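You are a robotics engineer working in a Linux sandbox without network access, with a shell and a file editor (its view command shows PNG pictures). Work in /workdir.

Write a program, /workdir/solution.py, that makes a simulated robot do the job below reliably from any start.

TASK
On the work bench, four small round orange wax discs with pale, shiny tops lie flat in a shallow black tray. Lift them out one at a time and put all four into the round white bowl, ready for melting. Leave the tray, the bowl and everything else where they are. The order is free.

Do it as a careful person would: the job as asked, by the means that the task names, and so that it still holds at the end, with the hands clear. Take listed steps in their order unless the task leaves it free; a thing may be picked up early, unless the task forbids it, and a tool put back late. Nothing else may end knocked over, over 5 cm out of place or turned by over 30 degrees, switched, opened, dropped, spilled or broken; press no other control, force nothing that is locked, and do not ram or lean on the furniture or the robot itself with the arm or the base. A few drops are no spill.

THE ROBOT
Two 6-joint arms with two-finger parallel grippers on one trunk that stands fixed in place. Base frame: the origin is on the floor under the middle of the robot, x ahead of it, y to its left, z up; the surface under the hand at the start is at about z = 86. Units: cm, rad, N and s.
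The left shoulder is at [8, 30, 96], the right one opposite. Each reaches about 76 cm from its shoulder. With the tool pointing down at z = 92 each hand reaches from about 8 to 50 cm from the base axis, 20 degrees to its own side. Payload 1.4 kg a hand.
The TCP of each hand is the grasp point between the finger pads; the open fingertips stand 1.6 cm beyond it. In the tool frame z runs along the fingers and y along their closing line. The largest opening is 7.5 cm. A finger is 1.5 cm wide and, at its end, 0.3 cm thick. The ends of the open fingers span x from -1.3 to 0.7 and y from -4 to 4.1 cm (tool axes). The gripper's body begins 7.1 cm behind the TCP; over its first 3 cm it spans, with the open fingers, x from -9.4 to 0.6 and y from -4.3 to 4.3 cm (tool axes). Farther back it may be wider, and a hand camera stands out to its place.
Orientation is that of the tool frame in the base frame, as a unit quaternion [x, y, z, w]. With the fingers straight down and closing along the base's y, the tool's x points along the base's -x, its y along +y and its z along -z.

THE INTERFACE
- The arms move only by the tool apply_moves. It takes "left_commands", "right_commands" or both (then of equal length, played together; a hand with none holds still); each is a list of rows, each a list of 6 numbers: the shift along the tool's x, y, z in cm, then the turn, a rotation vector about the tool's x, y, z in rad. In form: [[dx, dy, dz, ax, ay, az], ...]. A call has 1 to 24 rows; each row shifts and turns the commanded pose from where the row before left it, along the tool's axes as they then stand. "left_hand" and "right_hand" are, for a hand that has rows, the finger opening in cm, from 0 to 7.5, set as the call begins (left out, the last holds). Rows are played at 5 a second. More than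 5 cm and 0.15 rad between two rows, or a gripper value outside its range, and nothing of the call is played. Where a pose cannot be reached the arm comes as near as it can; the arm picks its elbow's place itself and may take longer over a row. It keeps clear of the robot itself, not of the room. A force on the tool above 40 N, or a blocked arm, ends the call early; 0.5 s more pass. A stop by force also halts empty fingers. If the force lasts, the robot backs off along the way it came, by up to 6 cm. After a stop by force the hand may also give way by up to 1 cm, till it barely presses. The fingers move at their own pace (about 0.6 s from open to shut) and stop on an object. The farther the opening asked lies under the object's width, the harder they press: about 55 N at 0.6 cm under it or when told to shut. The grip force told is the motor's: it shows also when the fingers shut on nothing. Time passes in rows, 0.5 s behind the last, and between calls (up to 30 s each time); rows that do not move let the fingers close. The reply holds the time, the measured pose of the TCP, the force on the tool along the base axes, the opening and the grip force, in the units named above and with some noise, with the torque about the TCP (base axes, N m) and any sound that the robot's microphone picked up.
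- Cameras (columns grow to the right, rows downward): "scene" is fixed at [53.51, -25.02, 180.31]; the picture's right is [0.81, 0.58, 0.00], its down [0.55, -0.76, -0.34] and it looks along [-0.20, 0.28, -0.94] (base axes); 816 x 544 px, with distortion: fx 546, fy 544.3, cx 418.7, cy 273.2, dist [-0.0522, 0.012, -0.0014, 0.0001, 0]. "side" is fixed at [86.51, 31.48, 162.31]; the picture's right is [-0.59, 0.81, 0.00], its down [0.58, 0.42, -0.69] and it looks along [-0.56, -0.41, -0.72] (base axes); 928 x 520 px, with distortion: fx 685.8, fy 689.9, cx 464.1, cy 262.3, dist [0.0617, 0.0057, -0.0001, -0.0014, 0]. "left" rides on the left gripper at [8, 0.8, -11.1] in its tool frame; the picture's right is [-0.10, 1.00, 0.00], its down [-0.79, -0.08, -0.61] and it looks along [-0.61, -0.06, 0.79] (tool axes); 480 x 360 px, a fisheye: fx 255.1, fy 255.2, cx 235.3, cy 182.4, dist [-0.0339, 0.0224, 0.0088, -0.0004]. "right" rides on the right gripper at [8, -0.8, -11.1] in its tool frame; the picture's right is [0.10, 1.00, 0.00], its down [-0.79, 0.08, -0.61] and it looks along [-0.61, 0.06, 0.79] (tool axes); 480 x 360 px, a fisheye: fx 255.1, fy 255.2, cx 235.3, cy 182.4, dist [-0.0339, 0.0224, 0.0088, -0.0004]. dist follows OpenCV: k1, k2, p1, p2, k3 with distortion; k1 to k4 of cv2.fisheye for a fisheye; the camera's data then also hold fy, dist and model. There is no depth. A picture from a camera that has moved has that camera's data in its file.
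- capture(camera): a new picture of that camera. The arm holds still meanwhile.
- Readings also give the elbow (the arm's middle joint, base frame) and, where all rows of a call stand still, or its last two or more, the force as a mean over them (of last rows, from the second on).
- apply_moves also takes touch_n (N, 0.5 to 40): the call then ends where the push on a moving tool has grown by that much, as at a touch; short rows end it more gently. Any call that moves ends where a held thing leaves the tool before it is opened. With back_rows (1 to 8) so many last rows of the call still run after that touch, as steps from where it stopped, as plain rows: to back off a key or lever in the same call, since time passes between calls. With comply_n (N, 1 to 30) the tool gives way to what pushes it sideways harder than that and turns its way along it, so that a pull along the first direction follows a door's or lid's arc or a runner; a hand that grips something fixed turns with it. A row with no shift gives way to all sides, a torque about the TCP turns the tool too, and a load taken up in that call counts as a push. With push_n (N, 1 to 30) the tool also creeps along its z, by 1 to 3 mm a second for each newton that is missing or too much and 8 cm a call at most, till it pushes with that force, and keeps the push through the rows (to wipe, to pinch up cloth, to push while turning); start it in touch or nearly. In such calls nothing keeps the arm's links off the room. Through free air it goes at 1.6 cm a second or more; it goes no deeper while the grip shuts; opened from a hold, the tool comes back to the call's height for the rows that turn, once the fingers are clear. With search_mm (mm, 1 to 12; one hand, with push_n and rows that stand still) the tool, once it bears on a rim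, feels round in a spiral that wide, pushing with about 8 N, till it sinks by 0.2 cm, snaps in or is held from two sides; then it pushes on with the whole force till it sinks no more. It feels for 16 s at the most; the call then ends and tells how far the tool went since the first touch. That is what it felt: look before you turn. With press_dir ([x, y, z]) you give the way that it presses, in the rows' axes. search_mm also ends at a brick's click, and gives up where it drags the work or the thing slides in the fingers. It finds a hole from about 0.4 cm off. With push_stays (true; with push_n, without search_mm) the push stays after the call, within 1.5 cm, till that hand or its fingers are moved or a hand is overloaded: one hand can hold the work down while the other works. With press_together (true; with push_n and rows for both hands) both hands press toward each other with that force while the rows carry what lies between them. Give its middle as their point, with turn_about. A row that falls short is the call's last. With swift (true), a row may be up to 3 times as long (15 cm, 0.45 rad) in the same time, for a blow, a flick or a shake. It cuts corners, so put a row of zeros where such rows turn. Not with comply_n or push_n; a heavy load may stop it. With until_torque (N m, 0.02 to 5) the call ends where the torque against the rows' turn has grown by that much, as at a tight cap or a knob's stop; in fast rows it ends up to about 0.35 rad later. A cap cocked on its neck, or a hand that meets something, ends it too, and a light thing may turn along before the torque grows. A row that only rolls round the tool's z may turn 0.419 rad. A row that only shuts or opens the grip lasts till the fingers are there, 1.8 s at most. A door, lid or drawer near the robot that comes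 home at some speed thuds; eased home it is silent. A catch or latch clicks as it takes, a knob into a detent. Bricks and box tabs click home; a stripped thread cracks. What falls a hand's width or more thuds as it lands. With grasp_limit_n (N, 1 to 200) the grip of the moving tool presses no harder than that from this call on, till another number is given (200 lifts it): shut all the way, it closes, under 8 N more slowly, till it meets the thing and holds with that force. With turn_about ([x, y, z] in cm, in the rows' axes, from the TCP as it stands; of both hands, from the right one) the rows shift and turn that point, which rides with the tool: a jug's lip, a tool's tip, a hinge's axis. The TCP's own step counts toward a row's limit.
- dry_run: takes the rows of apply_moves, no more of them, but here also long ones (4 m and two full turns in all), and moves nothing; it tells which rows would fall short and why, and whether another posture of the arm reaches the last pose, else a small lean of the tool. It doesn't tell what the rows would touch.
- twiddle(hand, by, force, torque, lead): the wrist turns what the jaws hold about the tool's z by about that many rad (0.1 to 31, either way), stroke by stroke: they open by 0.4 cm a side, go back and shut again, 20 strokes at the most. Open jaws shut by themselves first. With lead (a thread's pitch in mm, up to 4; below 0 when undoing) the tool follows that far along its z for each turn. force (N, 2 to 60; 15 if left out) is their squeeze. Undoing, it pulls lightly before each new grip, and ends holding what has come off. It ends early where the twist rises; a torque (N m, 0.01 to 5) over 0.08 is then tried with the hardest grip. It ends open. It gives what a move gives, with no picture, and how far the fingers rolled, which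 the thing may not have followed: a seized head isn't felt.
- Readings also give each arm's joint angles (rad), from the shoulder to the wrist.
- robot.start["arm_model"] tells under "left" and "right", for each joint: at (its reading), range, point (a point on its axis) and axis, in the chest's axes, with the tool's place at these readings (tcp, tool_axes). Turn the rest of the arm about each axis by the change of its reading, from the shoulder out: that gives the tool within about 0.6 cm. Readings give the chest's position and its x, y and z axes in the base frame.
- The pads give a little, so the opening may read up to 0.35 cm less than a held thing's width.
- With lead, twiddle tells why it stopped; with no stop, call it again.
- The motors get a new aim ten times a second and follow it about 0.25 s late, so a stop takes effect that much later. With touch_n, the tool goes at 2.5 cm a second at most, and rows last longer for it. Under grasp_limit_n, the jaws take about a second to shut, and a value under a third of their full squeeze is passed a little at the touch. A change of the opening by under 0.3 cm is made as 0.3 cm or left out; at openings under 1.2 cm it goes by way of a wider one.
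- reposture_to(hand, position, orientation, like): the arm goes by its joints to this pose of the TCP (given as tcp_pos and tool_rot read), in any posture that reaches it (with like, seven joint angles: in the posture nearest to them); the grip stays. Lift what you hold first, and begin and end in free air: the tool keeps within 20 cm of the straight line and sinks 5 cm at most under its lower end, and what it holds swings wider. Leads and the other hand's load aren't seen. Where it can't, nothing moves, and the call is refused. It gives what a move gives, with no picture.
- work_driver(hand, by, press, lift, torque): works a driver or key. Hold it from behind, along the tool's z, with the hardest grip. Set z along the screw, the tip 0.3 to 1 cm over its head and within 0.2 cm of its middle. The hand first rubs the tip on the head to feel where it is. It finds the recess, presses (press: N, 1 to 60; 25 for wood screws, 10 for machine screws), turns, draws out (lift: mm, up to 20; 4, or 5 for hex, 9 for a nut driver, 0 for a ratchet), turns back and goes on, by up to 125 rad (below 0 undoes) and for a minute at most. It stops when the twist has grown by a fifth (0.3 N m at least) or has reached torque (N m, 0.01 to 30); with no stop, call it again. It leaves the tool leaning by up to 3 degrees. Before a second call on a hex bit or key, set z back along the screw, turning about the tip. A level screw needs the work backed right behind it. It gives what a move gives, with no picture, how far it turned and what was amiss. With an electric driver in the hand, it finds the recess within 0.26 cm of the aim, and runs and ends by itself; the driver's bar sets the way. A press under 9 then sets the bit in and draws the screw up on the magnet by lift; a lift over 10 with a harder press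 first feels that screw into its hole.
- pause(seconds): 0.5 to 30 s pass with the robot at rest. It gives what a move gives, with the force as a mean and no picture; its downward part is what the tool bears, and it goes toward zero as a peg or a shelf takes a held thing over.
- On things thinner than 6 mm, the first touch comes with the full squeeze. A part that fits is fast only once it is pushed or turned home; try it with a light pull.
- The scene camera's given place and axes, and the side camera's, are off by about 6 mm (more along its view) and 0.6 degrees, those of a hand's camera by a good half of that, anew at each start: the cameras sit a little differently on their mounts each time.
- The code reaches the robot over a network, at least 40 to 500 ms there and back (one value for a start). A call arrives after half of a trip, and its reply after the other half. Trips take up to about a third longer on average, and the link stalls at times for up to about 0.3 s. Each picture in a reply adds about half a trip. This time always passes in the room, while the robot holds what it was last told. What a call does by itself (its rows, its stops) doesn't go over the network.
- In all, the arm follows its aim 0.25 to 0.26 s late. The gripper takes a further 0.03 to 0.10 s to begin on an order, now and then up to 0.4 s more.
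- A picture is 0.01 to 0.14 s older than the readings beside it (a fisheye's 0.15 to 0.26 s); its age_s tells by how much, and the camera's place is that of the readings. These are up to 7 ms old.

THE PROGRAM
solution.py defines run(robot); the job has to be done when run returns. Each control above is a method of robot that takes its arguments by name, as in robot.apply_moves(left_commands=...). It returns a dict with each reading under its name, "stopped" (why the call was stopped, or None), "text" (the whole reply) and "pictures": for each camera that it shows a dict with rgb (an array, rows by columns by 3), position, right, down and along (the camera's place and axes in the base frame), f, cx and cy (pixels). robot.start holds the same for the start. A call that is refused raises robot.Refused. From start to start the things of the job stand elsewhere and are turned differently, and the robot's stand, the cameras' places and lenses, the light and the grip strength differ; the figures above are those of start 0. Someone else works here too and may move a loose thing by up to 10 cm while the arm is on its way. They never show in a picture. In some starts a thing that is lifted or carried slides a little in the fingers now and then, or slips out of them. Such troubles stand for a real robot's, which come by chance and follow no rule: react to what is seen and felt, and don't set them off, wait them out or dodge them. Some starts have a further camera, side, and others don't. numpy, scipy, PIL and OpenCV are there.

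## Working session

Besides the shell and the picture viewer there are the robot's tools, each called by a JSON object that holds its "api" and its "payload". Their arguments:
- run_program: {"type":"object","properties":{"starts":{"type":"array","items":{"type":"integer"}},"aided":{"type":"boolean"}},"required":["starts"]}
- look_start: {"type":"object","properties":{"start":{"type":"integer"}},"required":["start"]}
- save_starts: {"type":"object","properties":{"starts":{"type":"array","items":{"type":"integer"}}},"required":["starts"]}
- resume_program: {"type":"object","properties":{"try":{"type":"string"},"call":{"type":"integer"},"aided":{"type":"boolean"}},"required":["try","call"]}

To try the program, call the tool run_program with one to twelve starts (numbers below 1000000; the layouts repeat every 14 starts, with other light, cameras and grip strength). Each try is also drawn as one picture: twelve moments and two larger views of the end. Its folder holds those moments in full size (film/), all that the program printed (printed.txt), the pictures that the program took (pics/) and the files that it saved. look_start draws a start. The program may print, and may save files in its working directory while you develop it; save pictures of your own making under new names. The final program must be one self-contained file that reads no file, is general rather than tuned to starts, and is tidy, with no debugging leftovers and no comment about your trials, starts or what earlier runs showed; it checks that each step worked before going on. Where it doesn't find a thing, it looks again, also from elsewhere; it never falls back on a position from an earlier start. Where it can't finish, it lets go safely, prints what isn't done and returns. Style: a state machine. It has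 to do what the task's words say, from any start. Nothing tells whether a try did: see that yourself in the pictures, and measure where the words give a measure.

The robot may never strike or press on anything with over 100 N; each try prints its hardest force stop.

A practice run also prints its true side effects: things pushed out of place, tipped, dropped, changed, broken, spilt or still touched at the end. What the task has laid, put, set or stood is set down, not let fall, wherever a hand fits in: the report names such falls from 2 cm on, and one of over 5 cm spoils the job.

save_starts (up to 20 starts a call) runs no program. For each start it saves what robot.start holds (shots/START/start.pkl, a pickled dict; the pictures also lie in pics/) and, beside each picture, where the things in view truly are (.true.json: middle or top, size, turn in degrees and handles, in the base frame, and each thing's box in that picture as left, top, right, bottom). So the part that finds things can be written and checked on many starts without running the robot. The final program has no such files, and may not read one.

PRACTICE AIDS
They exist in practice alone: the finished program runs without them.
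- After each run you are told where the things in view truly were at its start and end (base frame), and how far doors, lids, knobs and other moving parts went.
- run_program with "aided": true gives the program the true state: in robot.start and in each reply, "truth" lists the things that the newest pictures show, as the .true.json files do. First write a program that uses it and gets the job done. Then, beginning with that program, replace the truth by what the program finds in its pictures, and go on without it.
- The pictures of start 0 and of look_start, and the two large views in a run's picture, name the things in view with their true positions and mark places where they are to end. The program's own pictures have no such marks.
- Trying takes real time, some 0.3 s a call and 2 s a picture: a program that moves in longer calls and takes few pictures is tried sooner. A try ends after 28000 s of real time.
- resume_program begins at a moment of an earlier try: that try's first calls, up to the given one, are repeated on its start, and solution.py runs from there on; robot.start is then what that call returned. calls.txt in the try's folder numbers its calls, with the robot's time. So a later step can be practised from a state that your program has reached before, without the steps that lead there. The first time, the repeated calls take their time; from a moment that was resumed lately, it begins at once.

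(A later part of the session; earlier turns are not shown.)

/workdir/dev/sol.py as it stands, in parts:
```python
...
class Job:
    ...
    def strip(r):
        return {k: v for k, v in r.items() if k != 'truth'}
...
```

{"api": "run_program", "payload": {"starts": [12,0,3], "aided": true}}

```text
start 12: the program ran to its end; ended at 1342 s after 797 calls; force stops 0; side effects: none; picture: runs/010_start12/film.png
truly, at the start (base frame, cm): wax disc middle [55.0, -17.2, 87.2], turned 90.0 degrees; washing bowl middle [55.5, 21.0, 89.1], turned 155.0 degrees; wax disc middle [55.0, -7.2, 87.2], turned 90.0 degrees; wax disc middle [61.0, -17.2, 87.2], turned 90.0 degrees; wax disc middle [61.0, -7.2, 87.2], turned 90.0 degrees; makeup tray middle [58.0, -12.2, 87.0], turned 90.0 degrees; cleaning cloth middle [55.7, 53.2, 86.3], its own corners [[65.0, 46.6, 86.3], [62.2, 62.1, 86.3], [46.7, 59.6, 86.3], [49.5, 44.1, 86.4]], 100% lying open; tablet drawer middle [62.5, -38.6, 72.8], slid to 0.0 (shut 0.0, open 33.0); comb middle [74.0, 26.8, 86.2], turned -94.0 degrees; dental drawer middle [62.5, 8.5, 72.8], slid to 0.0 (shut 0.0, open 33.0); pill crusher middle [77.0, -35.5, 88.1], turned 0.0 degrees; battery drawer middle [62.5, 56.2, 72.8], slid to 0.0 (shut 0.0, open 33.0); pill crusher lever middle [77.0, -31.7, 95.6], turned to -75.0 degrees (shut -75.0, open 0.0); tablet middle [74.2, -47.3, 86.7], turned -90.0 degrees; saline bottle middle [78.0, -19.0, 91.4], turned -90.0 degrees; tablet middle [74.2, -50.5, 86.7], turned -90.0 degrees
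truly, at the end (base frame, cm): wax disc middle [54.1, 19.0, 87.2], turned 87.0 degrees; washing bowl middle [55.5, 21.0, 89.1], turned 155.0 degrees; wax disc middle [57.8, 20.8, 87.2], turned 110.0 degrees; wax disc middle [54.3, -4.5, 87.2], turned 83.0 degrees; wax disc middle [53.9, 22.7, 87.2], turned 130.0 degrees; cleaning cloth middle [55.7, 53.2, 86.3], its own corners [[65.0, 46.6, 86.3], [62.2, 62.1, 86.3], [46.7, 59.6, 86.3], [49.5, 44.1, 86.4]], 100% lying open; makeup tray middle [58.4, -12.9, 87.0], turned 89.0 degrees; second monday morning lid middle [51.1, -74.6, 88.1], turned to -0.0 degrees (shut 0.0, open 115.0); tablet drawer middle [62.5, -38.6, 72.8], slid to 0.0 (shut 0.0, open 33.0); second tuesday morning lid middle [51.3, -77.4, 88.1], turned to -0.0 degrees (shut 0.0, open 115.0); folded glasses middle [60.0, 71.0, 88.1], turned -100.0 degrees
truly, parts that move: tablet drawer slides from 0 (shut) to 330 (open) mm: 0 at the start, 0 to 0 on the way, 0 at the end; dental drawer slides from 0 (shut) to 330 (open) mm: 0 at the start, 0 to 0 on the way, 0 at the end; battery drawer slides from 0 (shut) to 330 (open) mm: 0 at the start, 0 to 0 on the way, 0 at the end; pill crusher lever turns from -75 (shut) to 0 (open) degrees: -75 at the start, -75 to -75 on the way, -75 at the end; second monday morning lid turns from 0 (shut) to 115 (open) degrees: -0 at the start, -0 to -0 on the way, -0 at the end; second tuesday morning lid turns from 0 (shut) to 115 (open) degrees: -0 at the start, -0 to -0 on the way, -0 at the end; battery tester slider slides from 0 (shut) to 14 (open) mm: -0 at the start, -0 to -0 on the way, -0 at the end
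Setback in shove: the finger doesn't get in beside the disc
Setback in grip: the fingers don't get down beside the disc
Setback in grip: no sure grip
Setback in shove: the finger doesn't get in beside the disc
Not done: 1 of the 4 discs are not known to be in the bowl.
attempts 30

start 0: the program ran to its end; ended at 710 s after 399 calls; force stops 0; side effects: none; picture: runs/010_start0/film.png
truly, at the start (base frame, cm): wax disc middle [50.0, -22.2, 87.2], turned 90.0 degrees; washing bowl middle [47.1, 11.2, 89.1], turned -47.0 degrees; wax disc middle [50.0, -12.2, 87.2], turned 90.0 degrees; wax disc middle [56.0, -22.2, 87.2], turned 90.0 degrees; wax disc middle [56.0, -12.2, 87.2], turned 90.0 degrees; makeup tray middle [53.0, -17.2, 87.0], turned 90.0 degrees; cleaning cloth middle [50.7, 48.2, 86.3], its own corners [[60.0, 41.6, 86.3], [57.2, 57.1, 86.3], [41.7, 54.6, 86.3], [44.5, 39.1, 86.4]], 100% lying open; tablet drawer middle [57.5, -43.6, 72.8], slid to 0.0 (shut 0.0, open 33.0); comb middle [69.0, 21.8, 86.2], turned -94.0 degrees; battery drawer middle [57.5, 51.2, 72.8], slid to 0.0 (shut 0.0, open 33.0); pill crusher lever middle [72.0, -36.7, 95.6], turned to -75.0 degrees (shut -75.0, open 0.0); pill crusher middle [72.0, -40.5, 88.1], turned 0.0 degrees; saline bottle middle [73.0, -24.0, 91.4], turned -90.0 degrees; water jug middle [72.0, 40.8, 92.3], turned 90.0 degrees; saline bottle cap middle [73.0, -24.0, 96.3], turned -90.0 degrees; dental drawer middle [57.5, 3.5, 72.8], slid to 0.0 (shut 0.0, open 33.0)
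truly, at the end (base frame, cm): wax disc middle [45.4, 9.9, 88.0], turned 144.0 degrees; washing bowl middle [47.1, 11.2, 89.1], turned -47.0 degrees; wax disc middle [48.9, 10.2, 87.2], turned 72.0 degrees; wax disc middle [47.9, 13.9, 87.9], turned 127.0 degrees; wax disc middle [45.4, 12.4, 87.2], turned 148.0 degrees; cleaning cloth middle [50.7, 48.2, 86.3], its own corners [[60.0, 41.6, 86.3], [57.2, 57.1, 86.3], [41.7, 54.6, 86.3], [44.5, 39.1, 86.4]], 100% lying open; makeup tray middle [52.9, -17.6, 87.0], turned 90.0 degrees; folded glasses middle [55.0, 66.0, 88.1], turned -100.0 degrees; tablet drawer middle [57.5, -43.6, 72.8], slid to 0.0 (shut 0.0, open 33.0); pill crusher lever middle [72.0, -36.7, 95.6], turned to -75.0 degrees (shut -75.0, open 0.0); water jug middle [72.0, 40.8, 92.3], turned 90.0 degrees; pill crusher middle [72.0, -40.5, 88.1], turned 0.0 degrees; comb middle [69.0, 21.8, 86.2], turned -94.0 degrees; second monday morning lid middle [46.1, -79.6, 88.1], turned to -0.0 degrees (shut 0.0, open 115.0)
truly, parts that move: tablet drawer slides from 0 (shut) to 330 (open) mm: 0 at the start, 0 to 0 on the way, 0 at the end; battery drawer slides from 0 (shut) to 330 (open) mm: 0 at the start, 0 to 0 on the way, 0 at the end; pill crusher lever turns from -75 (shut) to 0 (open) degrees: -75 at the start, -75 to -75 on the way, -75 at the end; dental drawer slides from 0 (shut) to 330 (open) mm: 0 at the start, 0 to 0 on the way, 0 at the end; battery tester slider slides from 0 (shut) to 14 (open) mm: -0 at the start, -0 to -0 on the way, -0 at the end; second monday morning lid turns from 0 (shut) to 115 (open) degrees: -0 at the start, -0 to -0 on the way, -0 at the end
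Setback in approach: the disc is not where it was
Done: all discs are in the bowl.
attempts 11

start 3: the program ran to its end; ended at 608 s after 334 calls; force stops 0; side effects: none; picture: runs/010_start3/film.png
truly, at the start (base frame, cm): wax disc middle [46.3, -17.0, 87.2], turned 90.0 degrees; washing bowl middle [47.2, 24.0, 89.1], turned -177.0 degrees; wax disc middle [46.3, -7.0, 87.2], turned 90.0 degrees; wax disc middle [52.3, -17.0, 87.2], turned 90.0 degrees; wax disc middle [52.3, -7.0, 87.2], turned 90.0 degrees; makeup tray middle [49.3, -12.0, 87.0], turned 90.0 degrees; cleaning cloth middle [50.7, 48.2, 86.3], its own corners [[60.0, 41.6, 86.3], [57.2, 57.1, 86.3], [41.7, 54.6, 86.3], [44.5, 39.1, 86.4]], 100% lying open; tablet drawer middle [57.5, -43.6, 72.8], slid to 0.0 (shut 0.0, open 33.0); pill crusher lever middle [72.0, -36.7, 95.6], turned to -75.0 degrees (shut -75.0, open 0.0); pill crusher middle [72.0, -40.5, 88.1], turned 0.0 degrees; saline bottle middle [73.0, -24.0, 91.4], turned -90.0 degrees; saline bottle cap middle [73.0, -24.0, 96.3], turned -90.0 degrees; battery tester slider middle [69.0, -11.5, 88.9], slid to -0.0 (shut 0.0, open 1.4); comb middle [65.3, 27.0, 86.2], turned -94.0 degrees; battery tester middle [67.3, -8.0, 87.5], turned -90.0 degrees; tablet middle [69.2, -52.3, 86.7], turned -90.0 degrees
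truly, at the end (base frame, cm): wax disc middle [44.7, 23.9, 87.2], turned 142.0 degrees; washing bowl middle [47.3, 24.0, 89.1], turned -177.0 degrees; wax disc middle [49.3, 23.1, 87.2], turned -176.0 degrees; wax disc middle [47.4, 26.3, 88.8], turned -127.0 degrees; wax disc middle [47.5, 26.5, 87.2], turned 150.0 degrees; cleaning cloth middle [50.7, 48.2, 86.3], its own corners [[60.0, 41.6, 86.3], [57.2, 57.1, 86.3], [41.7, 54.6, 86.3], [44.5, 39.1, 86.4]], 100% lying open; makeup tray middle [49.4, -12.3, 87.0], turned 90.0 degrees; folded glasses middle [55.0, 66.0, 88.1], turned -100.0 degrees; tablet drawer middle [57.5, -43.6, 72.8], slid to 0.0 (shut 0.0, open 33.0); water jug middle [68.3, 46.0, 92.3], turned 90.0 degrees; battery drawer middle [57.5, 51.2, 72.8], slid to 0.0 (shut 0.0, open 33.0); comb middle [65.3, 27.0, 86.2], turned -94.0 degrees; pill crusher lever middle [72.0, -36.7, 95.6], turned to -75.0 degrees (shut -75.0, open 0.0); pill crusher middle [72.0, -40.5, 88.1], turned 0.0 degrees; tablet middle [69.2, -55.5, 86.7], turned -90.0 degrees; second monday morning lid middle [46.1, -79.6, 88.1], turned to -0.0 degrees (shut 0.0, open 115.0)
truly, parts that move: tablet drawer slides from 0 (shut) to 330 (open) mm: 0 at the start, 0 to 0 on the way, 0 at the end; pill crusher lever turns from -75 (shut) to 0 (open) degrees: -75 at the start, -75 to -75 on the way, -75 at the end; battery tester slider slides from 0 (shut) to 14 (open) mm: -0 at the start, -0 to -0 on the way, -0 at the end; battery drawer slides from 0 (shut) to 330 (open) mm: 0 at the start, 0 to 0 on the way, 0 at the end; dental drawer slides from 0 (shut) to 330 (open) mm: 0 at the start, 0 to 0 on the way, 0 at the end; second monday morning lid turns from 0 (shut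) to 115 (open) degrees: -0 at the start, -0 to -0 on the way, -0 at the end
Setback in grip: the fingers don't get down beside the disc
Done: all discs are in the bowl.
attempts 8
```

```bash
cd /workdir/dev && cat > t_sum.py <<'EOF'
import sys,re
import numpy as np
for r in sys.argv[1:]:
    L=[l.rstrip() for l in open(f'../runs/{r}/trace.txt')]
    k=[i for i,l in enumerate(L) if l.startswith('SETUP')]
    if k: print(L[k[0]]); L=L[k[0]:]
    print('==',r); tray=None; line=''; tr=None; calls=0
    for i,l in enumerate(L):
        if 'truth' in l: tr=l
        m=re.search(r'make\[([^\]]*)\]',l)
        if m: tray=np.array(m.group(1).split(','),float)
        if l.startswith('choose'):
            print(line); t=l.split(None,2); 
            p=np.array(re.search(r'\[([^\]]*)\]',l).group(1).split(),float)
            D=[np.array(x.split(','),float) for x in re.findall(r'wax \[([^\]]*)\]',tr)] if tr else []
            rel=(min(D,key=lambda d:np.linalg.norm((d-p)[:2]))-tray)[:2].round(1) if D else p[:2]
            rest=re.sub(r'\s+',' ',l[l.index(']')+1:]); rest=re.sub(r'\[[^\]]* 86\.4\d* ?\]','>T',rest); rest=re.sub(r'\[[^\]]* 86\. *\]','>B',rest)
            line='%s %s%s'%(t[1][0],rel,re.sub(r'(\d\.\d)\d',r'\1',rest))
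        if l.startswith('GRIP'): t=l.split(); line+=' | l%.0f w%s'%(float(t[3]),t[-1])
        if l.startswith('down'): line+=' dz%.1f'%float(l.strip(']').split()[-1])
        if l.startswith('disc') and float(l.split()[-1])<0.85: line+=' q'+l.split()[-1][1:]
        if l.startswith('mv') and 'held thing' in l: line+=' LOST'
        if 'SHORT' in l: line+=' SHORT'
        if l.startswith('SOUND'): line+=' '+l
        if l=='STATE lay_in_bowl': line+=' BOWL'
    print(line)
EOF
python3 t_sum.py 010_start12 010_start0 010_start3; grep -c "setup setback" ../runs/010*/trace.txt
```

```text
SETUP DONE 153
== 010_start12

r [-5.4 11.3] 54.0 -15 room 1.8 shove [ 2.6 -2.4 -0. ] dz0.6
l [-5.2 11.1] 57.5 45 room 2.0 shove [ 2.3 -2.7 -0. ] q.81 dz-0.3
r [-3.7  9.7] 35.0 0 room 3.2 >B dz-0.1 | l27 w3.60 dz1.3
l [-9.2 18.3] 17.0 0 room 4.7 q.83 q.83 dz0.0 | l10 w3.66 BOWL dz-0.0
l [ 1.5 10.4] 37.0 0 room 2.7 shove [-3.1 -1.7 -0. ] dz-0.2
l [-0.7  8. ] 35.0 0 room 5.0 dz-0.1 | l38 w3.66 BOWL dz-0.2
r [ -2.  -10.9] 22.1 15 room 2.5 shove [-2.8 2.1 0. ] dz0.0
r [-3.2 -8.4] 15.0 0 room 4.9 >T dz-0.1 | l16 w3.69 dz0.1
l [-4.3  8.3] 29.0 0 room 4.0 dz1.7
r [-4.3  8.3] 27.0 0 room 4.0 >T q.84 dz-0.0 | l25 w3.66 dz-0.0
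r [-3.7  9. ] 27.0 0 room 4.0 >T dz0.0 | l25 w3.66 dz0.0
r [-4.2  8.5] 26.0 0 room 4.1 >T dz-0.0 | l25 w3.66 dz2.8
r [-5.1  8. ] 24.0 0 room 3.2 >T q.84 dz0.0 | l23 w3.69 dz1.8
r [-4.2  7.9] 26.0 0 room 4.2 >T dz-0.0 | l24 w3.66 dz0.5
r [-4.3  8.5] 26.0 0 room 4.0 >T dz-0.1 | l25 w3.66 dz-0.1
r [-3.8  8.1] 27.0 0 room 4.5 >T dz-0.0 | l26 w3.69 dz0.5
r [-4.4  8.7] 26.0 0 room 3.7 >T dz-0.1 | l25 w3.66 dz-0.1
r [-4.   8.5] 26.0 0 room 4.3 >T dz-0.0 | l25 w3.66 dz2.3
r [-3.9  9.1] 28.0 0 room 3.9 >T dz0.3 | l27 w3.66 dz0.1
r [-4.3  8.6] 26.0 0 room 4.0 >T dz-0.0 | l25 w3.66 dz0.2
r [-4.1  8.6] 26.0 0 room 4.1 >T dz0.0 | l25 w3.66 dz-0.1
r [-4.   8.9] 27.0 0 room 4.2 >T dz-0.0 | l27 w3.66 dz0.2
r [-3.8  8.1] 26.0 0 room 4.4 >T dz0.0 | l25 w3.66 dz2.5
r [-3.6  9.2] 28.0 0 room 3.9 >T dz-0.0 | l27 w3.66 dz0.1
r [-3.9  8.8] 27.0 0 room 4.3 >T dz-0.0 | l26 w3.69 dz0.0
r [-3.8  8.5] 27.0 0 room 4.4 >T dz0.1 | l27 w3.36
l [-3.4  8.4] 35.0 0 room 4.6 dz-0.1 | l32 w3.66 BOWL dz-0.0
r [  4.7 -11.3] 41.0 15 room 2.2 shove [-2.8 2.2 0. ] dz0.7
r [  4.7 -11.3] 43.6 15 room 2.2 shove [-2.8 2.2 0. ] dz0.4
r [ 3.4 -9.1] 27.0 0 room 4.3 >T dz0.0 | l28 w3.66 dz0.1
SETUP DONE 153
== 010_start0

r [-1.5 10.8] 17.5 45 room 2.4 >T dz0.0 | l14 w3.67 dz0.0
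l [-3.8  8.7] 29.0 0 room 4.4 dz0.0 | l29 w3.67 BOWL dz0.1
l [ 5.6 11.2] 58.4 0 room 1.9 shove [-2.7 -2.3 -0. ] q.57 q.34
r [ 5.6 11.2] 50.7 -30 room 2.1 shove [-2.0 -2.9 0. ] dz0.2
r [4.4 7.7] 20.0 0 room 3.6 >T dz-0.0 | l25 w3.69 dz0.0
l [-3.8  8.6] 26.0 0 room 4.3 dz0.1 | l30 w3.67 BOWL dz0.1
r [5.8 0.6] 21.0 0 room 2.2 >T dz0.0 | l22 w3.65 dz0.1
l [-4.1  9.7] 24.0 0 room 3.5 dz0.1 | l28 w3.67 BOWL dz0.1
r [ -5.4 -11.2] 31.7 -30 room 1.8 shove [ 3.0 1.8 -0. ] dz0.0
r [-3.1 -8.8] 8.0 0 room 4.2 >T dz0.0 | l10 w3.68 dz0.1
l [-4.3  9. ] 25.0 0 room 4.0 dz0.0 | l28 w3.67 BOWL dz0.1
SETUP DONE 148
== 010_start3

l [-3.7 11. ] 21.1 -30 room 2.3 q.73 q.79 dz2.1
l [-3.7 11. ] 26.7 -60 room 2.3 q.75 q.77 dz-0.1 | l23 w3.69 BOWL dz0.2
r [-6.   0.9] 10.9 -15 room 2.2 >T q.75 dz-0.0 | l14 w3.69 dz0.1
l [-4.   8.7] 24.0 0 room 4.2 dz0.0 | l18 w3.67 BOWL dz0.2
l [ 3.8 10.6] 28.0 0 room 2.7 shove [-3.2 -1.5 -0. ] dz-0.2
l [1.9 8.6] 28.0 0 room 4.7 dz-0.1 | l28 w3.69 BOWL dz0.1
r [  3.2 -10.7] 17.6 -80 room 2.3 >T dz0.2 | l56 w3.69 dz0.3
l [-4.1  8.6] 18.0 0 room 4.1 dz-0.0 | l18 w3.69 BOWL dz0.1
../runs/010_start0/trace.txt:1
../runs/010_start12/trace.txt:0
../runs/010_start3/trace.txt:0
```

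```bash
cd /workdir/dev; wc -l *.py; cat b_plan.py
```

```text
   362 a_vision.py
   104 aided.py
   307 b_plan.py
   258 c_job.py
    40 cal1.py
    18 cal2.py
    37 cal3.py
    24 cal4.py
    32 cal5.py
    41 kin.py
    11 logs.py
    19 logs2.py
    30 logwrap.py
    12 mont.py
   150 p_fit.py
    98 p_vision.py
   967 sol.py
    25 t_det.py
    44 t_fit2.py
    24 t_grasp.py
    17 t_grips.py
    32 t_hand.py
    14 t_in.py
    21 t_joint.py
    25 t_lay.py
    21 t_plan.py
    25 t_plan2.py
    18 t_scene.py
    17 t_scene2.py
    26 t_sum.py
    51 t_tray.py
    14 t_wall.py
    17 t_wood.py
    28 x_lag.py
    39 x_walls.py
    40 z_dev.py
  3008 total


# ---------------------------------------------------------------- the layout

class Layout:
    """The bowl, the tray and the discs as one picture shows them. The bowl and tray given stand in if it doesn't."""

    def __init__(self, view, bowl=None, tray=None):
        self.view = view
        found = find_bowl(view, grid(WORK_MIDDLE, WORK_HALF, 0.8, BOWL_RIM_Z))
        self.bowl, self.tray = bowl if found is None else found, tray
        self.inside, self.outside = [], []
        if self.bowl is None:
            return
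        places = grid(WORK_MIDDLE, WORK_HALF, 0.5, FLOOR_Z)
        for place, score in spot_discs(view, places[gap(places, self.bowl) > BOWL_RADIUS - 1.5]):
            quality = fit_disc(view, place)[2]
            dbg('cand', place, score, quality)  #DBG
            if quality > 0.62 and score + quality > 1.1:
                self.outside.append(spot_discs(view, grid(place, 0.5, 0.125, FLOOR_Z), 1)[0][0])
        places = grid(self.bowl, BOWL_FLOOR_RADIUS, 0.2, FLOOR_Z)
        self.inside = [place for place, _ in spot_discs(view, places[gap(places, self.bowl) < BOWL_FLOOR_RADIUS])]
        if self.outside:
            self.tray = find_tray(view, grid(np.median(self.outside, axis=0), 16, 1.0, TRAY_RIM_Z - 0.3)) or tray
            self.outside = [self.settle(disc) for disc in self.outside]

    def settle(self, disc):
        """The disc put on its ground, and out of the tray's wall if it seems to be a little way in."""
        if self.beyond_tray(disc) < 0:
            middle, turn = self.tray
            along, room = (disc - middle) @ turn, np.r_[TRAY_HALF - TRAY_WALL - DISC_RADIUS, np.inf]
            disc = disc + turn @ np.clip(np.clip(along, -room, room) - along, -0.5, 0.5)
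        return at_height(disc, self.ground(disc))

    def beyond_tray(self, points):
        """How far the points lie outside the tray's rim; negative inside it."""
        if self.tray is None:
            return np.full(points.shape[:-1], np.inf)
        middle, turn = self.tray
        return np.max(abs(((points - middle) @ turn)[..., :2]) - TRAY_HALF, axis=-1)

    def ground(self, points):
        return np.where(self.beyond_tray(points) < 0, FLOOR_Z, BENCH_Z)

    def room(self, points, without=None):
        """How far the points are from the tray's wall, the bowl and the discs."""
        wall = abs(self.beyond_tray(points) + TRAY_WALL / 2) - TRAY_WALL / 2
        discs = [gap(points, disc) - DISC_RADIUS for disc in self.outside if disc is not without]
        return np.min([wall, gap(points, self.bowl) - BOWL_RADIUS] + discs, axis=0)

    def relief(self, points, margin, without=None):
        """The height of what lies under the points or within the margin of them."""
        beyond = self.beyond_tray(points)
        top = np.where((beyond > -TRAY_WALL - margin) & (beyond < margin), TRAY_RIM_Z, self.ground(points))
        r = gap(points, self.bowl)
        bowl = np.interp(r + margin, [BOWL_FLOOR_RADIUS, BOWL_RADIUS - 0.1], [FLOOR_Z, BOWL_RIM_Z])
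        top = np.where(r < BOWL_RADIUS + margin, bowl, top)
        for disc in self.inside + self.outside:
            if disc is not without:
                height = np.interp(gap(points, disc) - margin, *DISC_PROFILE[::-1].T, right=-np.inf)
                top = np.maximum(top, disc[2] + height)
        return top

    def overlap(self, points, margin, without=None):
        """How much higher the points would have to be to clear everything by the margin."""
        return max(np.max(self.relief(points, margin, without) - points[..., 2]), 0.0)

    def is_bare_bench(self, place):
        """Whether there is only wood, tray or bowl round this place: no other thing and no edge."""
        points = place + np.vstack([ring(radius, 0, 24) for radius in (1.5, 3.0, 5.0, 7.0)])
        wooden = abs(sample(self.view.orange, self.view.project(points)) - self.view.wood) < 0.25
        return np.all(wooden | (self.beyond_tray(points) < 1.5) | (gap(points, self.bowl) < BOWL_RADIUS + 3))


# ---------------------------------------------------------------- planning

# A way to take on a disc. The hand comes down `aside` of it, then grips it or moves by `shove`.
# `relay` is the plan for setting it down for the other arm. Costs count as degrees of lean.
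Plan = namedtuple("Plan", "cost arm place swing aside shove relay", defaults=(np.zeros(3), None, None))


def cheapest(plans):
    return min(plans, key=lambda plan: plan.cost)


def grip_tip(disc, rot):
    """Where the tip goes so that the pads meet the disc's foot at its widest."""
    return disc - max(0.7 - 0.012 * lean_of(rot), 0.2) * ahead_of(rot)


def hindrance(layout, tips, rot, place, disc, slack=0.0):
    """The cost of what is in the way of the hand at these tips, or of its camera's sight of the place."""
    hand = tips[:, None] + HAND @ rot.T
    cost = sum(weight * layout.overlap(hand, margin + slack, disc) for margin, weight in ((0.05, 25), (0.25, 8), (0.5, 3)))
    foot, camera = place + ring(DISC_RADIUS, 0.4, 8), tips[0] + UP + rot @ (CAMERA - TIP)
    return cost + 4 * layout.overlap(np.linspace(foot, np.broadcast_to(camera, foot.shape), 30), 0.1, disc)


def plan_grip(arm, layout, disc, place=None, slack=0.0):
    """The best way for the arm to straddle the disc where it lies, or at another place."""
    place, plans = disc if place is None else place, []
    for swing in (0, 15, -15, 30, -30, 45, -45, 60, -60, 80, -80):
        rot = arm.attitude(place + 4 * UP, swing)
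        cost = hindrance(layout, grip_tip(place, rot)[None], rot, place, disc, slack)
        plans.append(Plan(cost + lean_of(rot) + 0.1 * abs(swing), arm, place, swing))
        if swing == 0 and cost < 0.5:
            break
    return cheapest(plans)


def plan_shove(arm, layout, disc):
    """The best way for the arm to push the disc into the open with the pad of one finger."""
    plans = [Plan(np.inf, arm, disc, 0)]
    steps = np.linspace(0, SHOVE_LENGTH, 10)[:, None]
    for swing in (0, 15, -15, 30, -30, 45, -45, 60, -60):
        rot = arm.attitude(disc + 4 * UP, swing)
        for side, slant in product((-1, 1), np.radians([0, 15, -15, 30, -30])):
            way = -side * np.cos(slant) * rot[:, 1] + np.sin(slant) * ahead_of(rot)
            room = layout.room(disc + steps * way, disc)
            if room.min() < min(room[0], DISC_RADIUS) - 0.05 or room[-1] < room[0] + 0.7:
                continue
            for distance, risk in ((2.2, 0), (1.95, 3), (1.7, 8)):
                aside = -distance * way - side * OPENING / 2 * rot[:, 1]
                tips = grip_tip(disc + aside, rot) + SHOVE_HEIGHT * UP + steps * way
                cost = hindrance(layout, tips, rot, disc, disc) + risk + 5 * max(4.0 - room[-1], 0)
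                plans.append(Plan(cost + lean_of(rot) + 0.1 * abs(swing), arm, disc, swing, aside, SHOVE_LENGTH * way))
    return cheapest(plans)


def plan_relay(helper, placer, layout, disc):
    """Where the helper best sets the disc down for the placer: in the tray if that is easy, else on the bare bench."""
    middle = (disc + layout.bowl) / 2
    places = grid(middle, [14, 18], 0.5, BENCH_Z)
    places[:, 2] = layout.ground(places)
    places = places[(layout.room(places, disc) > 4.0) & (gap(places, layout.bowl) > BOWL_RADIUS + 6)]
    reach = np.maximum(gap(places, placer.pivot), gap(places, helper.pivot))
    places = places[np.argsort(np.maximum(reach, 47) + 0.02 * gap(places, middle))]
    in_tray = iter(places[places[:, 2] > BENCH_Z])
    on_bench = filter(layout.is_bare_bench, places[places[:, 2] == BENCH_Z])
    best = Plan(np.inf, helper, disc, 0)
    for candidates in (in_tray, on_bench):
        for place in islice(candidates, 40):
            laying, taking = (plan_grip(arm, layout, disc, place, 0.4) for arm in (helper, placer))
            best = cheapest([best, laying._replace(cost=max(laying.cost, taking.cost))])
        if best.cost <= EASY_LEAN + 2:
            break
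    return best


def plan_in_bowl(layout, load, rot):
    """The tip's place, from the bowl's middle, at which the held disc gets lowest, out of the way of the next."""
    body = np.vstack([HAND, load]) @ rot.T
    spots = grid(layout.bowl, 2.6, 0.2, 0.0)
    tips = at_height(-load.mean(axis=0) @ rot.T, 0) + spots
    heights = np.max(layout.relief(tips[:, None] + body, 0.3) - body[:, 2], axis=1)
    apart = np.min([np.full(len(spots), 4.0)] + [gap(spots, disc) for disc in layout.inside], axis=0)
    ahead = (spots - layout.bowl) @ ahead_of(rot)
    k = np.argmin(heights - 0.2 * apart - 0.1 * gap(spots, layout.bowl) - 0.02 * ahead)
    return at_height(tips[k], heights[k]) - layout.bowl


# ---------------------------------------------------------------- the arms

class Setback(Exception):
    """A step didn't work out."""


class Arm:
    """One arm. Poses are those of its fingertips (TIP), with the hand's turn as its camera has shown it to be."""

    def __init__(self, robot, side):
        self.robot, self.side = robot, side
        joints = np.array(robot.start["arm_model"][side]["point"]) + robot.start["chest position"]
        self.pivot, self.shoulder = joints[:2]
        self.twist = np.eye(3)  # from the turn that the motors read to the true one
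        self.camera_shift = None
        self.note(robot.start)
        self.aim = self.tcp, self.read_rot

    def note(self, reply):
        self.tcp = np.array(reply[f"{self.side}_tcp_pos"])
        self.read_rot = Rotation.from_quat(reply[f"{self.side}_tool_rot"]).as_matrix()
        self.opening = reply[f"{self.side}_gripper_width"]

    @property
    def rot(self):
        return self.read_rot @ self.twist

    @property
    def tip(self):
        return self.tcp + self.rot @ TIP

    @property
    def swing(self):
        """Degrees by which the hand is turned from facing straight away from the shoulder."""
        out, ahead = self.tip - self.pivot, ahead_of(self.rot)
        return np.degrees(np.arctan2(np.cross(out, ahead)[2], out @ ahead))

    @property
    def holding(self):
        return 2 * DISC_PROFILE[-1, 0] < self.opening < OPENING - 0.4

    def attitude(self, tip, swing=0, least=LEAST_LEAN):
        """The most upright turn of the hand with which the arm reaches this point."""
        out = tip - self.pivot
        leans = np.radians(np.arange(min(least, 60), 61))
        angles = np.stack([np.full(len(leans), np.arctan2(out[1], out[0]) + np.radians(swing)), -leans], axis=1)
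        rots = Rotation.from_euler("ZY", angles).as_matrix() @ np.diag([-1.0, 1.0, -1.0])
        read = rots @ self.twist.T
        wrist = tip - rots @ TIP + read @ WRIST
        radial = unit((wrist - self.pivot) * [1, 1, 0])
        pitch = np.arctan2(read[:, 2, 2], np.sum(read[:, :, 2] * radial, axis=1))
        far = gap(wrist, self.pivot) - gap(self.shoulder, self.pivot) - WRIST_LINK * np.cos(pitch)
        high = wrist[:, 2] - self.shoulder[2] - WRIST_LINK * np.sin(pitch)
        span = np.hypot(far, high)
        sag = np.arccos(np.clip((span**2 + FOREARM**2 - UPPER_ARM**2) / (2 * span * FOREARM), -1, 1))
        reached = (span < UPPER_ARM + FOREARM - 0.7) & (np.arctan2(high, far) - sag - pitch < WRIST_BEND)
        return rots[reached.argmax() if reached.any() else -1]

    def pose_over(self, place, height, swing=0, least=LEAST_LEAN):
        """The pose over a place from which a glide ends there as upright as the reach allows."""
        lean = lean_of(self.attitude(place + 4 * UP, swing, least)) + LEAN_UP * height
        return place + height * UP, self.attitude(place + height * UP, swing, lean)

    def leaning_to(self, tip):
        """The turn at a point nearby that keeps the shoulder from reversing, and so its friction steady."""
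        lean = lean_of(self.rot) + (tip - self.tip) @ (LEAN_AHEAD * ahead_of(self.rot) + LEAN_UP * UP)
        return self.attitude(tip, self.swing, max(lean, 0))

    def play(self, aims, pace=1.0, rest=1, opening=None, **options):
        """Lead the commanded pose through these poses of the TCP, at so many cm a row."""
        tcp, rot = self.aim
        rows, path = [], []
        for goal, goal_rot in aims:
            turn = Rotation.from_matrix(rot.T @ goal_rot).as_rotvec()
            count = int(max(1, np.ceil(np.linalg.norm(goal - tcp) / pace), np.ceil(np.linalg.norm(turn) / 0.08)))
            shift = (goal - tcp) / count
            for _ in range(count):
                rows.append(np.r_[rot.T @ shift, turn / count].tolist())
                tcp, rot = tcp + shift, rot @ Rotation.from_rotvec(turn / count).as_matrix()
                path.append((tcp, rot))
        rows += [[0.0] * 6] * rest
        path += [(tcp, rot)] * rest
        if opening is not None:
            options[f"{self.side}_hand"] = opening
        for k in range(0, len(rows), 24):
            reply = self.robot.apply_moves(**{f"{self.side}_commands": rows[k:k + 24]}, **options)
            self.note(reply)
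            self.aim = path[k:k + 24][-1]
            short = "out of reach" in reply["text"]
            dbg('mv', self.side[0], reply['clock'], 'tip', self.tip, 'lag', self.tcp - self.aim[0], 'tilt', lean_of(self.rot), 'w', self.opening, reply[f'{self.side}_grasp_force'], 'F', np.array(reply[f'{self.side}_wrist_force']), 'SHORT' if short else '', reply['stopped'] or '')  #DBG
            if reply["stopped"] or short or np.linalg.norm(self.tcp - self.aim[0]) > 4:
                self.aim = self.tcp, self.read_rot  # the robot goes on from where it has got to
                if reply["stopped"]:
                    raise Setback(reply["stopped"])
                return

    def go(self, *poses, **options):
        """Pass through these poses (tip, turn), to within the joints' friction."""
        self.play([(tip - rot @ TIP, rot @ self.twist.T) for tip, rot in poses], **options)

    def glide(self, tip):
        """A short move by just what is missing to this point, which cancels the friction's lag."""
        (tcp, aim_rot), rot = self.aim, self.leaning_to(tip)
        self.play([(tcp + tip - rot @ TIP - self.tcp, aim_rot @ self.read_rot.T @ rot @ self.twist.T)], pace=0.7, rest=2)

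    def lower(self, tip):
        """Glide down to this point in short steps, or till something bears the hand; then ease the push."""
        push = 0.0
        while push < 0.5 and self.tip[2] > tip[2] + 0.15:
            goal = at_height(tip, max(self.tip[2] - 0.7, tip[2]))
            self.glide(goal)
            push = max(push + self.tip[2] - goal[2], 0.0)
        if push >= 0.5:
            self.play([(self.aim[0] + (push - 0.1) * UP, self.aim[1])])

    def lift(self, z, **options):
        if self.tip[2] < z - 1:
            tip = at_height(self.tip, z)
            self.go((tip, self.leaning_to(tip)), rest=0, **options)

    def park(self):
        """Straight up, then out of the fixed cameras' sight."""
        home = at_height(self.pivot + [24, 10 * np.sign(self.pivot[1]), 0], TRAVEL_Z + 2)
        self.lift(TRAVEL_Z, pace=1.2)
        if gap(self.tip, home) > 2:
            self.go((home, self.attitude(home, least=15)), pace=3.5)

    def view(self, picture=None):
        view = View(picture or self.robot.capture(camera=self.side)["pictures"][self.side])
        if self.camera_shift is None:
            shift, quality = locate_fingers(view, self.tcp, self.read_rot, self.opening)
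            dbg('fingers', self.side, shift, quality)  #DBG
            if quality > 0.75:
                self.camera_shift = shift
        turn = self.rot @ self.read_rot.T
        view.origin = self.tcp + turn @ (view.origin - self.tcp)
        view.axes = view.axes @ turn.T
        if self.camera_shift is not None:
            view.origin += self.rot @ self.camera_shift
        return view

    def level(self, axis, point):
        """Take this axis, as just seen, to be upright; gives where a point seen with it then lies."""
        turn = Rotation.from_rotvec(np.cross(axis, UP)).as_matrix()
        self.twist = self.read_rot.T @ turn @ self.rot
        return self.tcp + turn @ (point - self.tcp)
```

```bash
cd /workdir/dev; cat c_job.py; cat z_dev.py; cat build.sh
```

```text
# ---------------------------------------------------------------- the job

class Job:
    """A state machine: each state is a method that returns the next one."""

    def __init__(self, robot):
        self.robot = robot
        self.arms = [Arm(robot, side) for side in ("left", "right")]
        self.cameras = [name for name in ("scene", "side") if name in robot.start["pictures"]]
        self.attempts = self.in_bowl = 0
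        self.failed = []  # plans that came to nothing
        self.layout = self.plan = None
        self.arm = self.arms[0]  # the one at work
        self.offset = np.zeros(3)  # from a place in the layout to where that arm finds it
        self.bowl = None  # where that arm finds the bowl
        self.load = None  # points of the held disc's foot, from the tip, in tool axes
        self.grip_lean = 0.0

    def run(self):
        state, mishaps = self.prepare, 0
        while state:
            dbg('STATE', state.__name__)  #DBG
            try:
                state = state()
            except (Setback, self.robot.Refused) as setback:
                print(f"Setback in {state.__name__}: {setback}")
                mishaps += 1
                if self.plan and self.load is None:
                    self.failed.append(self.plan)
                if mishaps > 2 * MOST_ATTEMPTS:
                    state = self.report
                elif self.load is not None and self.arm.holding and state != self.put_back:
                    state = self.put_back
                else:
                    state = self.withdraw

    # States

    def prepare(self):
        """See where the fingers are in the hand cameras."""
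        for arm in self.arms:
            arm.view(self.robot.start["pictures"][arm.side])
        return self.withdraw

    def survey(self):
        """Count the discs; look from further places till one is found outside the bowl or all are inside."""
        bowl, tray = None, self.layout and self.layout.tray
        for view in chain(self.views(), self.views()):
            layout = Layout(view, bowl, tray)
            dbg('survey', view.origin, layout.bowl, 'out', np.array(layout.outside), 'in', np.array(layout.inside))  #DBG
            bowl = layout.bowl
            self.in_bowl = min(max(self.in_bowl, len(layout.inside)), max(DISC_COUNT - len(layout.outside), 0))
            if layout.outside:
                self.layout = layout
                return self.choose if self.attempts < MOST_ATTEMPTS else self.report
            if layout.inside and self.in_bowl == DISC_COUNT:
                break
        return self.report

    def choose(self):
        """Settle which disc comes next, and whether it goes to the bowl, to the other arm or into the open."""
        layout = self.layout
        placer, helper = sorted(self.arms, key=lambda arm: gap(arm.pivot, layout.bowl))
        disc = min(layout.outside, key=lambda disc: gap(disc, placer.pivot) + 4 * len(self.failed_at(disc)))
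        plan = self.weighed(plan_grip(placer, layout, disc))
        if plan.cost > EASY_LEAN:
            fetch, relay = self.weighed(plan_grip(helper, layout, disc)), plan_relay(helper, placer, layout, disc)
            dbg('costs', plan.cost, fetch.cost, relay.cost)  #DBG
            if max(fetch.cost, relay.cost) < plan.cost - 3:
                plan = fetch._replace(relay=relay)
        if plan.cost > EASY_LEAN and layout.room(disc, disc) < 3.6:
            shove = cheapest(self.weighed(plan_shove(arm, layout, disc)) for arm in self.arms)
            dbg('costs shove', shove.cost)  #DBG
            if shove.cost < plan.cost:
                plan = shove
        dbg('choose', plan.arm.side, disc, plan.cost, plan.swing, 'room', layout.room(disc, disc), '' if plan.shove is None else 'shove', '' if plan.shove is None else plan.shove, plan.relay.place if plan.relay else '')  #DBG
        self.plan, self.arm = plan, plan.arm
        self.attempts += 1
        return self.approach

    def approach(self):
        """Bring the fingers down round the disc, looking at it on the way."""
        arm, plan = self.arm, self.plan
        disc = plan.place
        arm.go(arm.pose_over(disc + plan.aside, TRAVEL_Z - disc[2], plan.swing), pace=3.5, opening=OPENING)
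        for height, within in ((4.6, 3.5), (2.4, 1.5)):
            arm.glide(grip_tip(disc + plan.aside, arm.rot) + height * UP)
            disc = self.sight_disc(disc, within)
        if plan.shove is None:
            arm.lower(grip_tip(disc, arm.rot) + 0.8 * UP)
            disc = self.sight_disc(disc, 1.2)
        self.offset = disc - plan.place
        return self.grip if plan.shove is None else self.shove

    def shove(self):
        arm, plan = self.arm, self.plan
        tip = grip_tip(plan.place + self.offset + plan.aside, arm.rot) + SHOVE_HEIGHT * UP
        arm.glide(tip + 1.6 * UP)
        arm.lower(tip)
        dbg('down', arm.tip - tip)  #DBG
        if arm.tip[2] > tip[2] + 0.55:
            raise Setback("the finger doesn't get in beside the disc")
        for share in (0.33, 0.67, 1.0):
            arm.glide(tip + share * plan.shove)
        return self.withdraw

    def grip(self):
        """The disc tapers, so the fingers shut with their tips on the ground."""
        arm, disc = self.arm, self.plan.place + self.offset
        if arm.tip[2] < disc[2] + 1.3:
            arm.lower(grip_tip(disc, arm.rot) - 0.6 * UP)
        dbg('down', arm.tip - grip_tip(disc, arm.rot))  #DBG
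        if arm.tip[2] > disc[2] + 0.7:
            raise Setback("the fingers don't get down beside the disc")
        arm.play([], rest=12, opening=0.0, grasp_limit_n=GRIP_FORCE)
        dbg('GRIP', arm.side, 'tilt', lean_of(arm.rot), 'rel', (disc - arm.tip) @ np.array([ahead_of(arm.rot), arm.rot[:, 1], UP]).T, 'roll', np.degrees(arm.rot[2, 1]), 'w', arm.opening)  #DBG
        if not SURE_WIDTH[0] < arm.opening < SURE_WIDTH[1]:
            raise Setback("no sure grip")
        foot = np.vstack([ring(DISC_RADIUS, 0, 16), ring(1.0, 0, 8)])
        self.load = (at_height(disc - arm.tip, 0) + foot) @ arm.rot
        self.load[:, 1] -= self.load[:, 1].mean()
        self.grip_lean = lean_of(arm.rot)
        return self.relay if self.plan.relay else self.carry

    def relay(self):
        self.set_down(self.plan.relay)
        return self.withdraw

    def put_back(self):
        self.set_down(self.plan)
        return self.withdraw

    def carry(self):
        """Stay low as far as the bowl, then rise over its rim."""
        arm = self.arm
        bowl = self.bowl_from_afar()
        self.bowl = self.layout.bowl + self.offset if bowl is None else bowl
        low = arm.tip[2] + LOW_CARRY
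        arm.lift(low, pace=0.8)
        above, rot = self.pose_over_bowl()
        away, far = unit((arm.tip - above) * [1, 1, 0]), gap(arm.tip, above)
        way = at_height(above + min(far, 15) * away, low), above + min(far, 13) * away
        arm.go(*[(tip, arm.attitude(tip, least=lean_of(rot))) for tip in way], (above, rot), pace=2.0, rest=2)
        return self.line_up

    def line_up(self):
        """Hover over the disc's place in the bowl, till two looks agree on where the bowl is."""
        arm, lined_up = self.arm, False
        for _ in range(6):
            bowl = find_bowl(arm.view(), grid(self.bowl, 12, 0.8, self.bowl[2]))
            if bowl is None:
                bowl, lined_up = self.bowl_from_afar(), False
            if bowl is None:
                break
            moved, self.bowl = gap(bowl, self.bowl), bowl
            if lined_up and moved < 0.8:
                return self.lay_in_bowl
            lined_up = moved < 2.5
            if lined_up:
                arm.glide(at_height(self.tip_in_bowl(), bowl[2] + 1.3))
            else:
                arm.go(self.pose_over_bowl(), pace=2.0, rest=2)
        raise Setback("the bowl is not where it was")

    def lay_in_bowl(self):
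        arm, tip = self.arm, self.tip_in_bowl()
        dbg('spot', tip - self.bowl + BOWL_DEPTH * UP, lean_of(arm.leaning_to(tip)))  #DBG
        arm.glide(tip + 2.2 * UP)
        arm.lower(tip + 0.1 * UP)
        dbg('down', arm.tip - tip)  #DBG
        if arm.tip[2] > self.bowl[2] - 1.5:
            raise Setback("the hand doesn't get down into the bowl")
        self.in_bowl += 1
        return self.withdraw

    def withdraw(self):
        """Let go, and clear the fixed cameras' sight."""
        self.plan = self.load = None
        if self.arm.opening < OPENING - 0.3:
            self.arm.play([], rest=4, opening=OPENING)
        for arm in self.arms:
            arm.park()
        return self.survey

    def report(self):
        if self.in_bowl == DISC_COUNT:
            print("Done: all discs are in the bowl.")
        else:
            print(f"Not done: {DISC_COUNT - self.in_bowl} of the {DISC_COUNT} discs are not known to be in the bowl.")
        print('attempts', self.attempts)  #DBG

    # Steps that the states use

    def fixed_view(self, camera):
        return View(self.robot.capture(camera=camera)["pictures"][camera])

    def views(self):
        """Pictures of the bench: by the fixed cameras, then by each hand held over it."""
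        yield from map(self.fixed_view, self.cameras)
        for arm in self.arms:
            views = []
            for y in (0.7, 0.1):
                tip = np.array([WORK_MIDDLE[0] - 10, y * arm.pivot[1], TRAVEL_Z + 6])
                arm.go((tip, arm.attitude(tip)), pace=3.5, rest=2)
                views.append(arm.view())
            arm.park()
            yield from views

    def failed_at(self, disc):
        return [plan for plan in self.failed if gap(plan.place, disc) < 2]

    def weighed(self, plan):
        """The plan, dearer for each time that the like of it has failed."""
        alike = [other for other in self.failed_at(plan.place) if other.arm is plan.arm and (other.shove is None) == (plan.shove is None)]
        return plan._replace(cost=plan.cost + 5 * len(alike))

    def sight_disc(self, expected, within):
        found = find_disc(self.arm.view(), expected, within)
        if found is None:
            raise Setback("the disc is not where it was")
        disc, axis, quality = found
        return self.arm.level(axis, disc) if quality > 0.75 and axis[2] > np.cos(np.radians(9)) else disc

    def bowl_from_afar(self):
        for camera in self.cameras:
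            bowl = find_bowl(self.fixed_view(camera), grid(self.layout.bowl, 12, 0.8, BOWL_RIM_Z))
            if bowl is not None:
                return bowl + self.offset
        return None

    def pose_over_bowl(self):
        return self.arm.pose_over(self.bowl - BOWL_DEPTH * UP, BOWL_DEPTH + 3, least=min(self.grip_lean, 14))

    def tip_in_bowl(self):
        tip = self.bowl - BOWL_DEPTH * UP
        for _ in range(2):
            tip = self.bowl + plan_in_bowl(self.layout, self.load, self.arm.leaning_to(tip))
        return tip

    def set_down(self, plan):
        """Lower the held disc onto the plan's place."""
        arm, place = self.arm, plan.place + self.offset
        least = max(LEAST_LEAN, self.grip_lean - 8)
        load = self.load @ arm.attitude(place + 4 * UP, plan.swing, least).T
        tip = place - at_height(load.mean(axis=0), load[:, 2].min())
        over_bowl = gap(arm.tip, self.layout.bowl) < BOWL_RADIUS + 4
        height = TRAVEL_Z - tip[2] if over_bowl else LOW_CARRY
        arm.lift(tip[2] + height, pace=0.8)
        arm.go(arm.pose_over(tip, height, plan.swing, least), pace=2.0)
        arm.glide(tip + 1.5 * UP)
        arm.lower(tip + 0.1 * UP)
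        dbg('down', arm.tip - tip)  #DBG


def run(robot):
    Job(robot).run()


_lines = []
def dbg(*a):
    f = lambda x: np.array2string(x, precision=2, suppress_small=True, max_line_width=999).replace('\n', '') if isinstance(x, np.ndarray) else ('%.2f' % x if isinstance(x, (float, np.floating)) else str(x))
    _lines.append(' '.join(map(f, a)))
    _log.append(('note', _lines[-1], {}))
_log = []
_run = run
def run(robot):
    import pickle, traceback
    def slim(r):
        r = dict(r); t = r.pop('text', '')
        for l in t.split('\n'):
            if 'sound' in l.lower() or 'heard' in l.lower() or 'thud' in l.lower(): dbg('SOUND', l)
        if 'truth' in r:
            r['truth'] = [o for o in r['truth'] if o['name'] in ('wax disc', 'washing bowl', 'makeup tray')]
            if r.get('pictures'):
                dbg('   truth', *[o['name'][:4] + str(o['centre']).replace(' ', '') + ('t%d' % o['tilt'] if o['tilt'] else '') + ('y%d' % o['yaw'] if o['name'][0] == 'm' else '') for o in sorted(r['truth'], key=lambda o: o['name'])])
        r['pictures'] = {c: {**p, 'rgb': cv2.imencode('.png', p['rgb'])[1]} for c, p in r.get('pictures', {}).items()}
        return r
    def strip(r):
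        return {k: v for k, v in r.items() if k != 'truth'}
    class P:
        start = strip(robot.start)
        Refused = robot.Refused
        def __getattr__(s, n):
            def f(**kw):
                r = getattr(robot, n)(**kw)
                _log.append((n, kw, slim(r)))
                return strip(r)
            return f
    _log.append(('start', {}, slim(robot.start)))
    try:
        _run(P())
    except Exception:
        print(traceback.format_exc())
    finally:
        pickle.dump(_log, open('log.pkl', 'wb'))
        open('trace.txt', 'w').write('\n'.join(_lines) + '\n')
#!/bin/bash
cd /workdir/dev
if [ "$1" = final ]; then cat a_vision.py b_plan.py c_job.py | grep -v '#DBG' > ../solution.py
else cat a_vision.py b_plan.py c_job.py z_dev.py > ../solution.py; fi
cat a_vision.py b_plan.py c_job.py z_dev.py > sol.py
python3 -c "import ast;ast.parse(open('/workdir/solution.py').read())"
```

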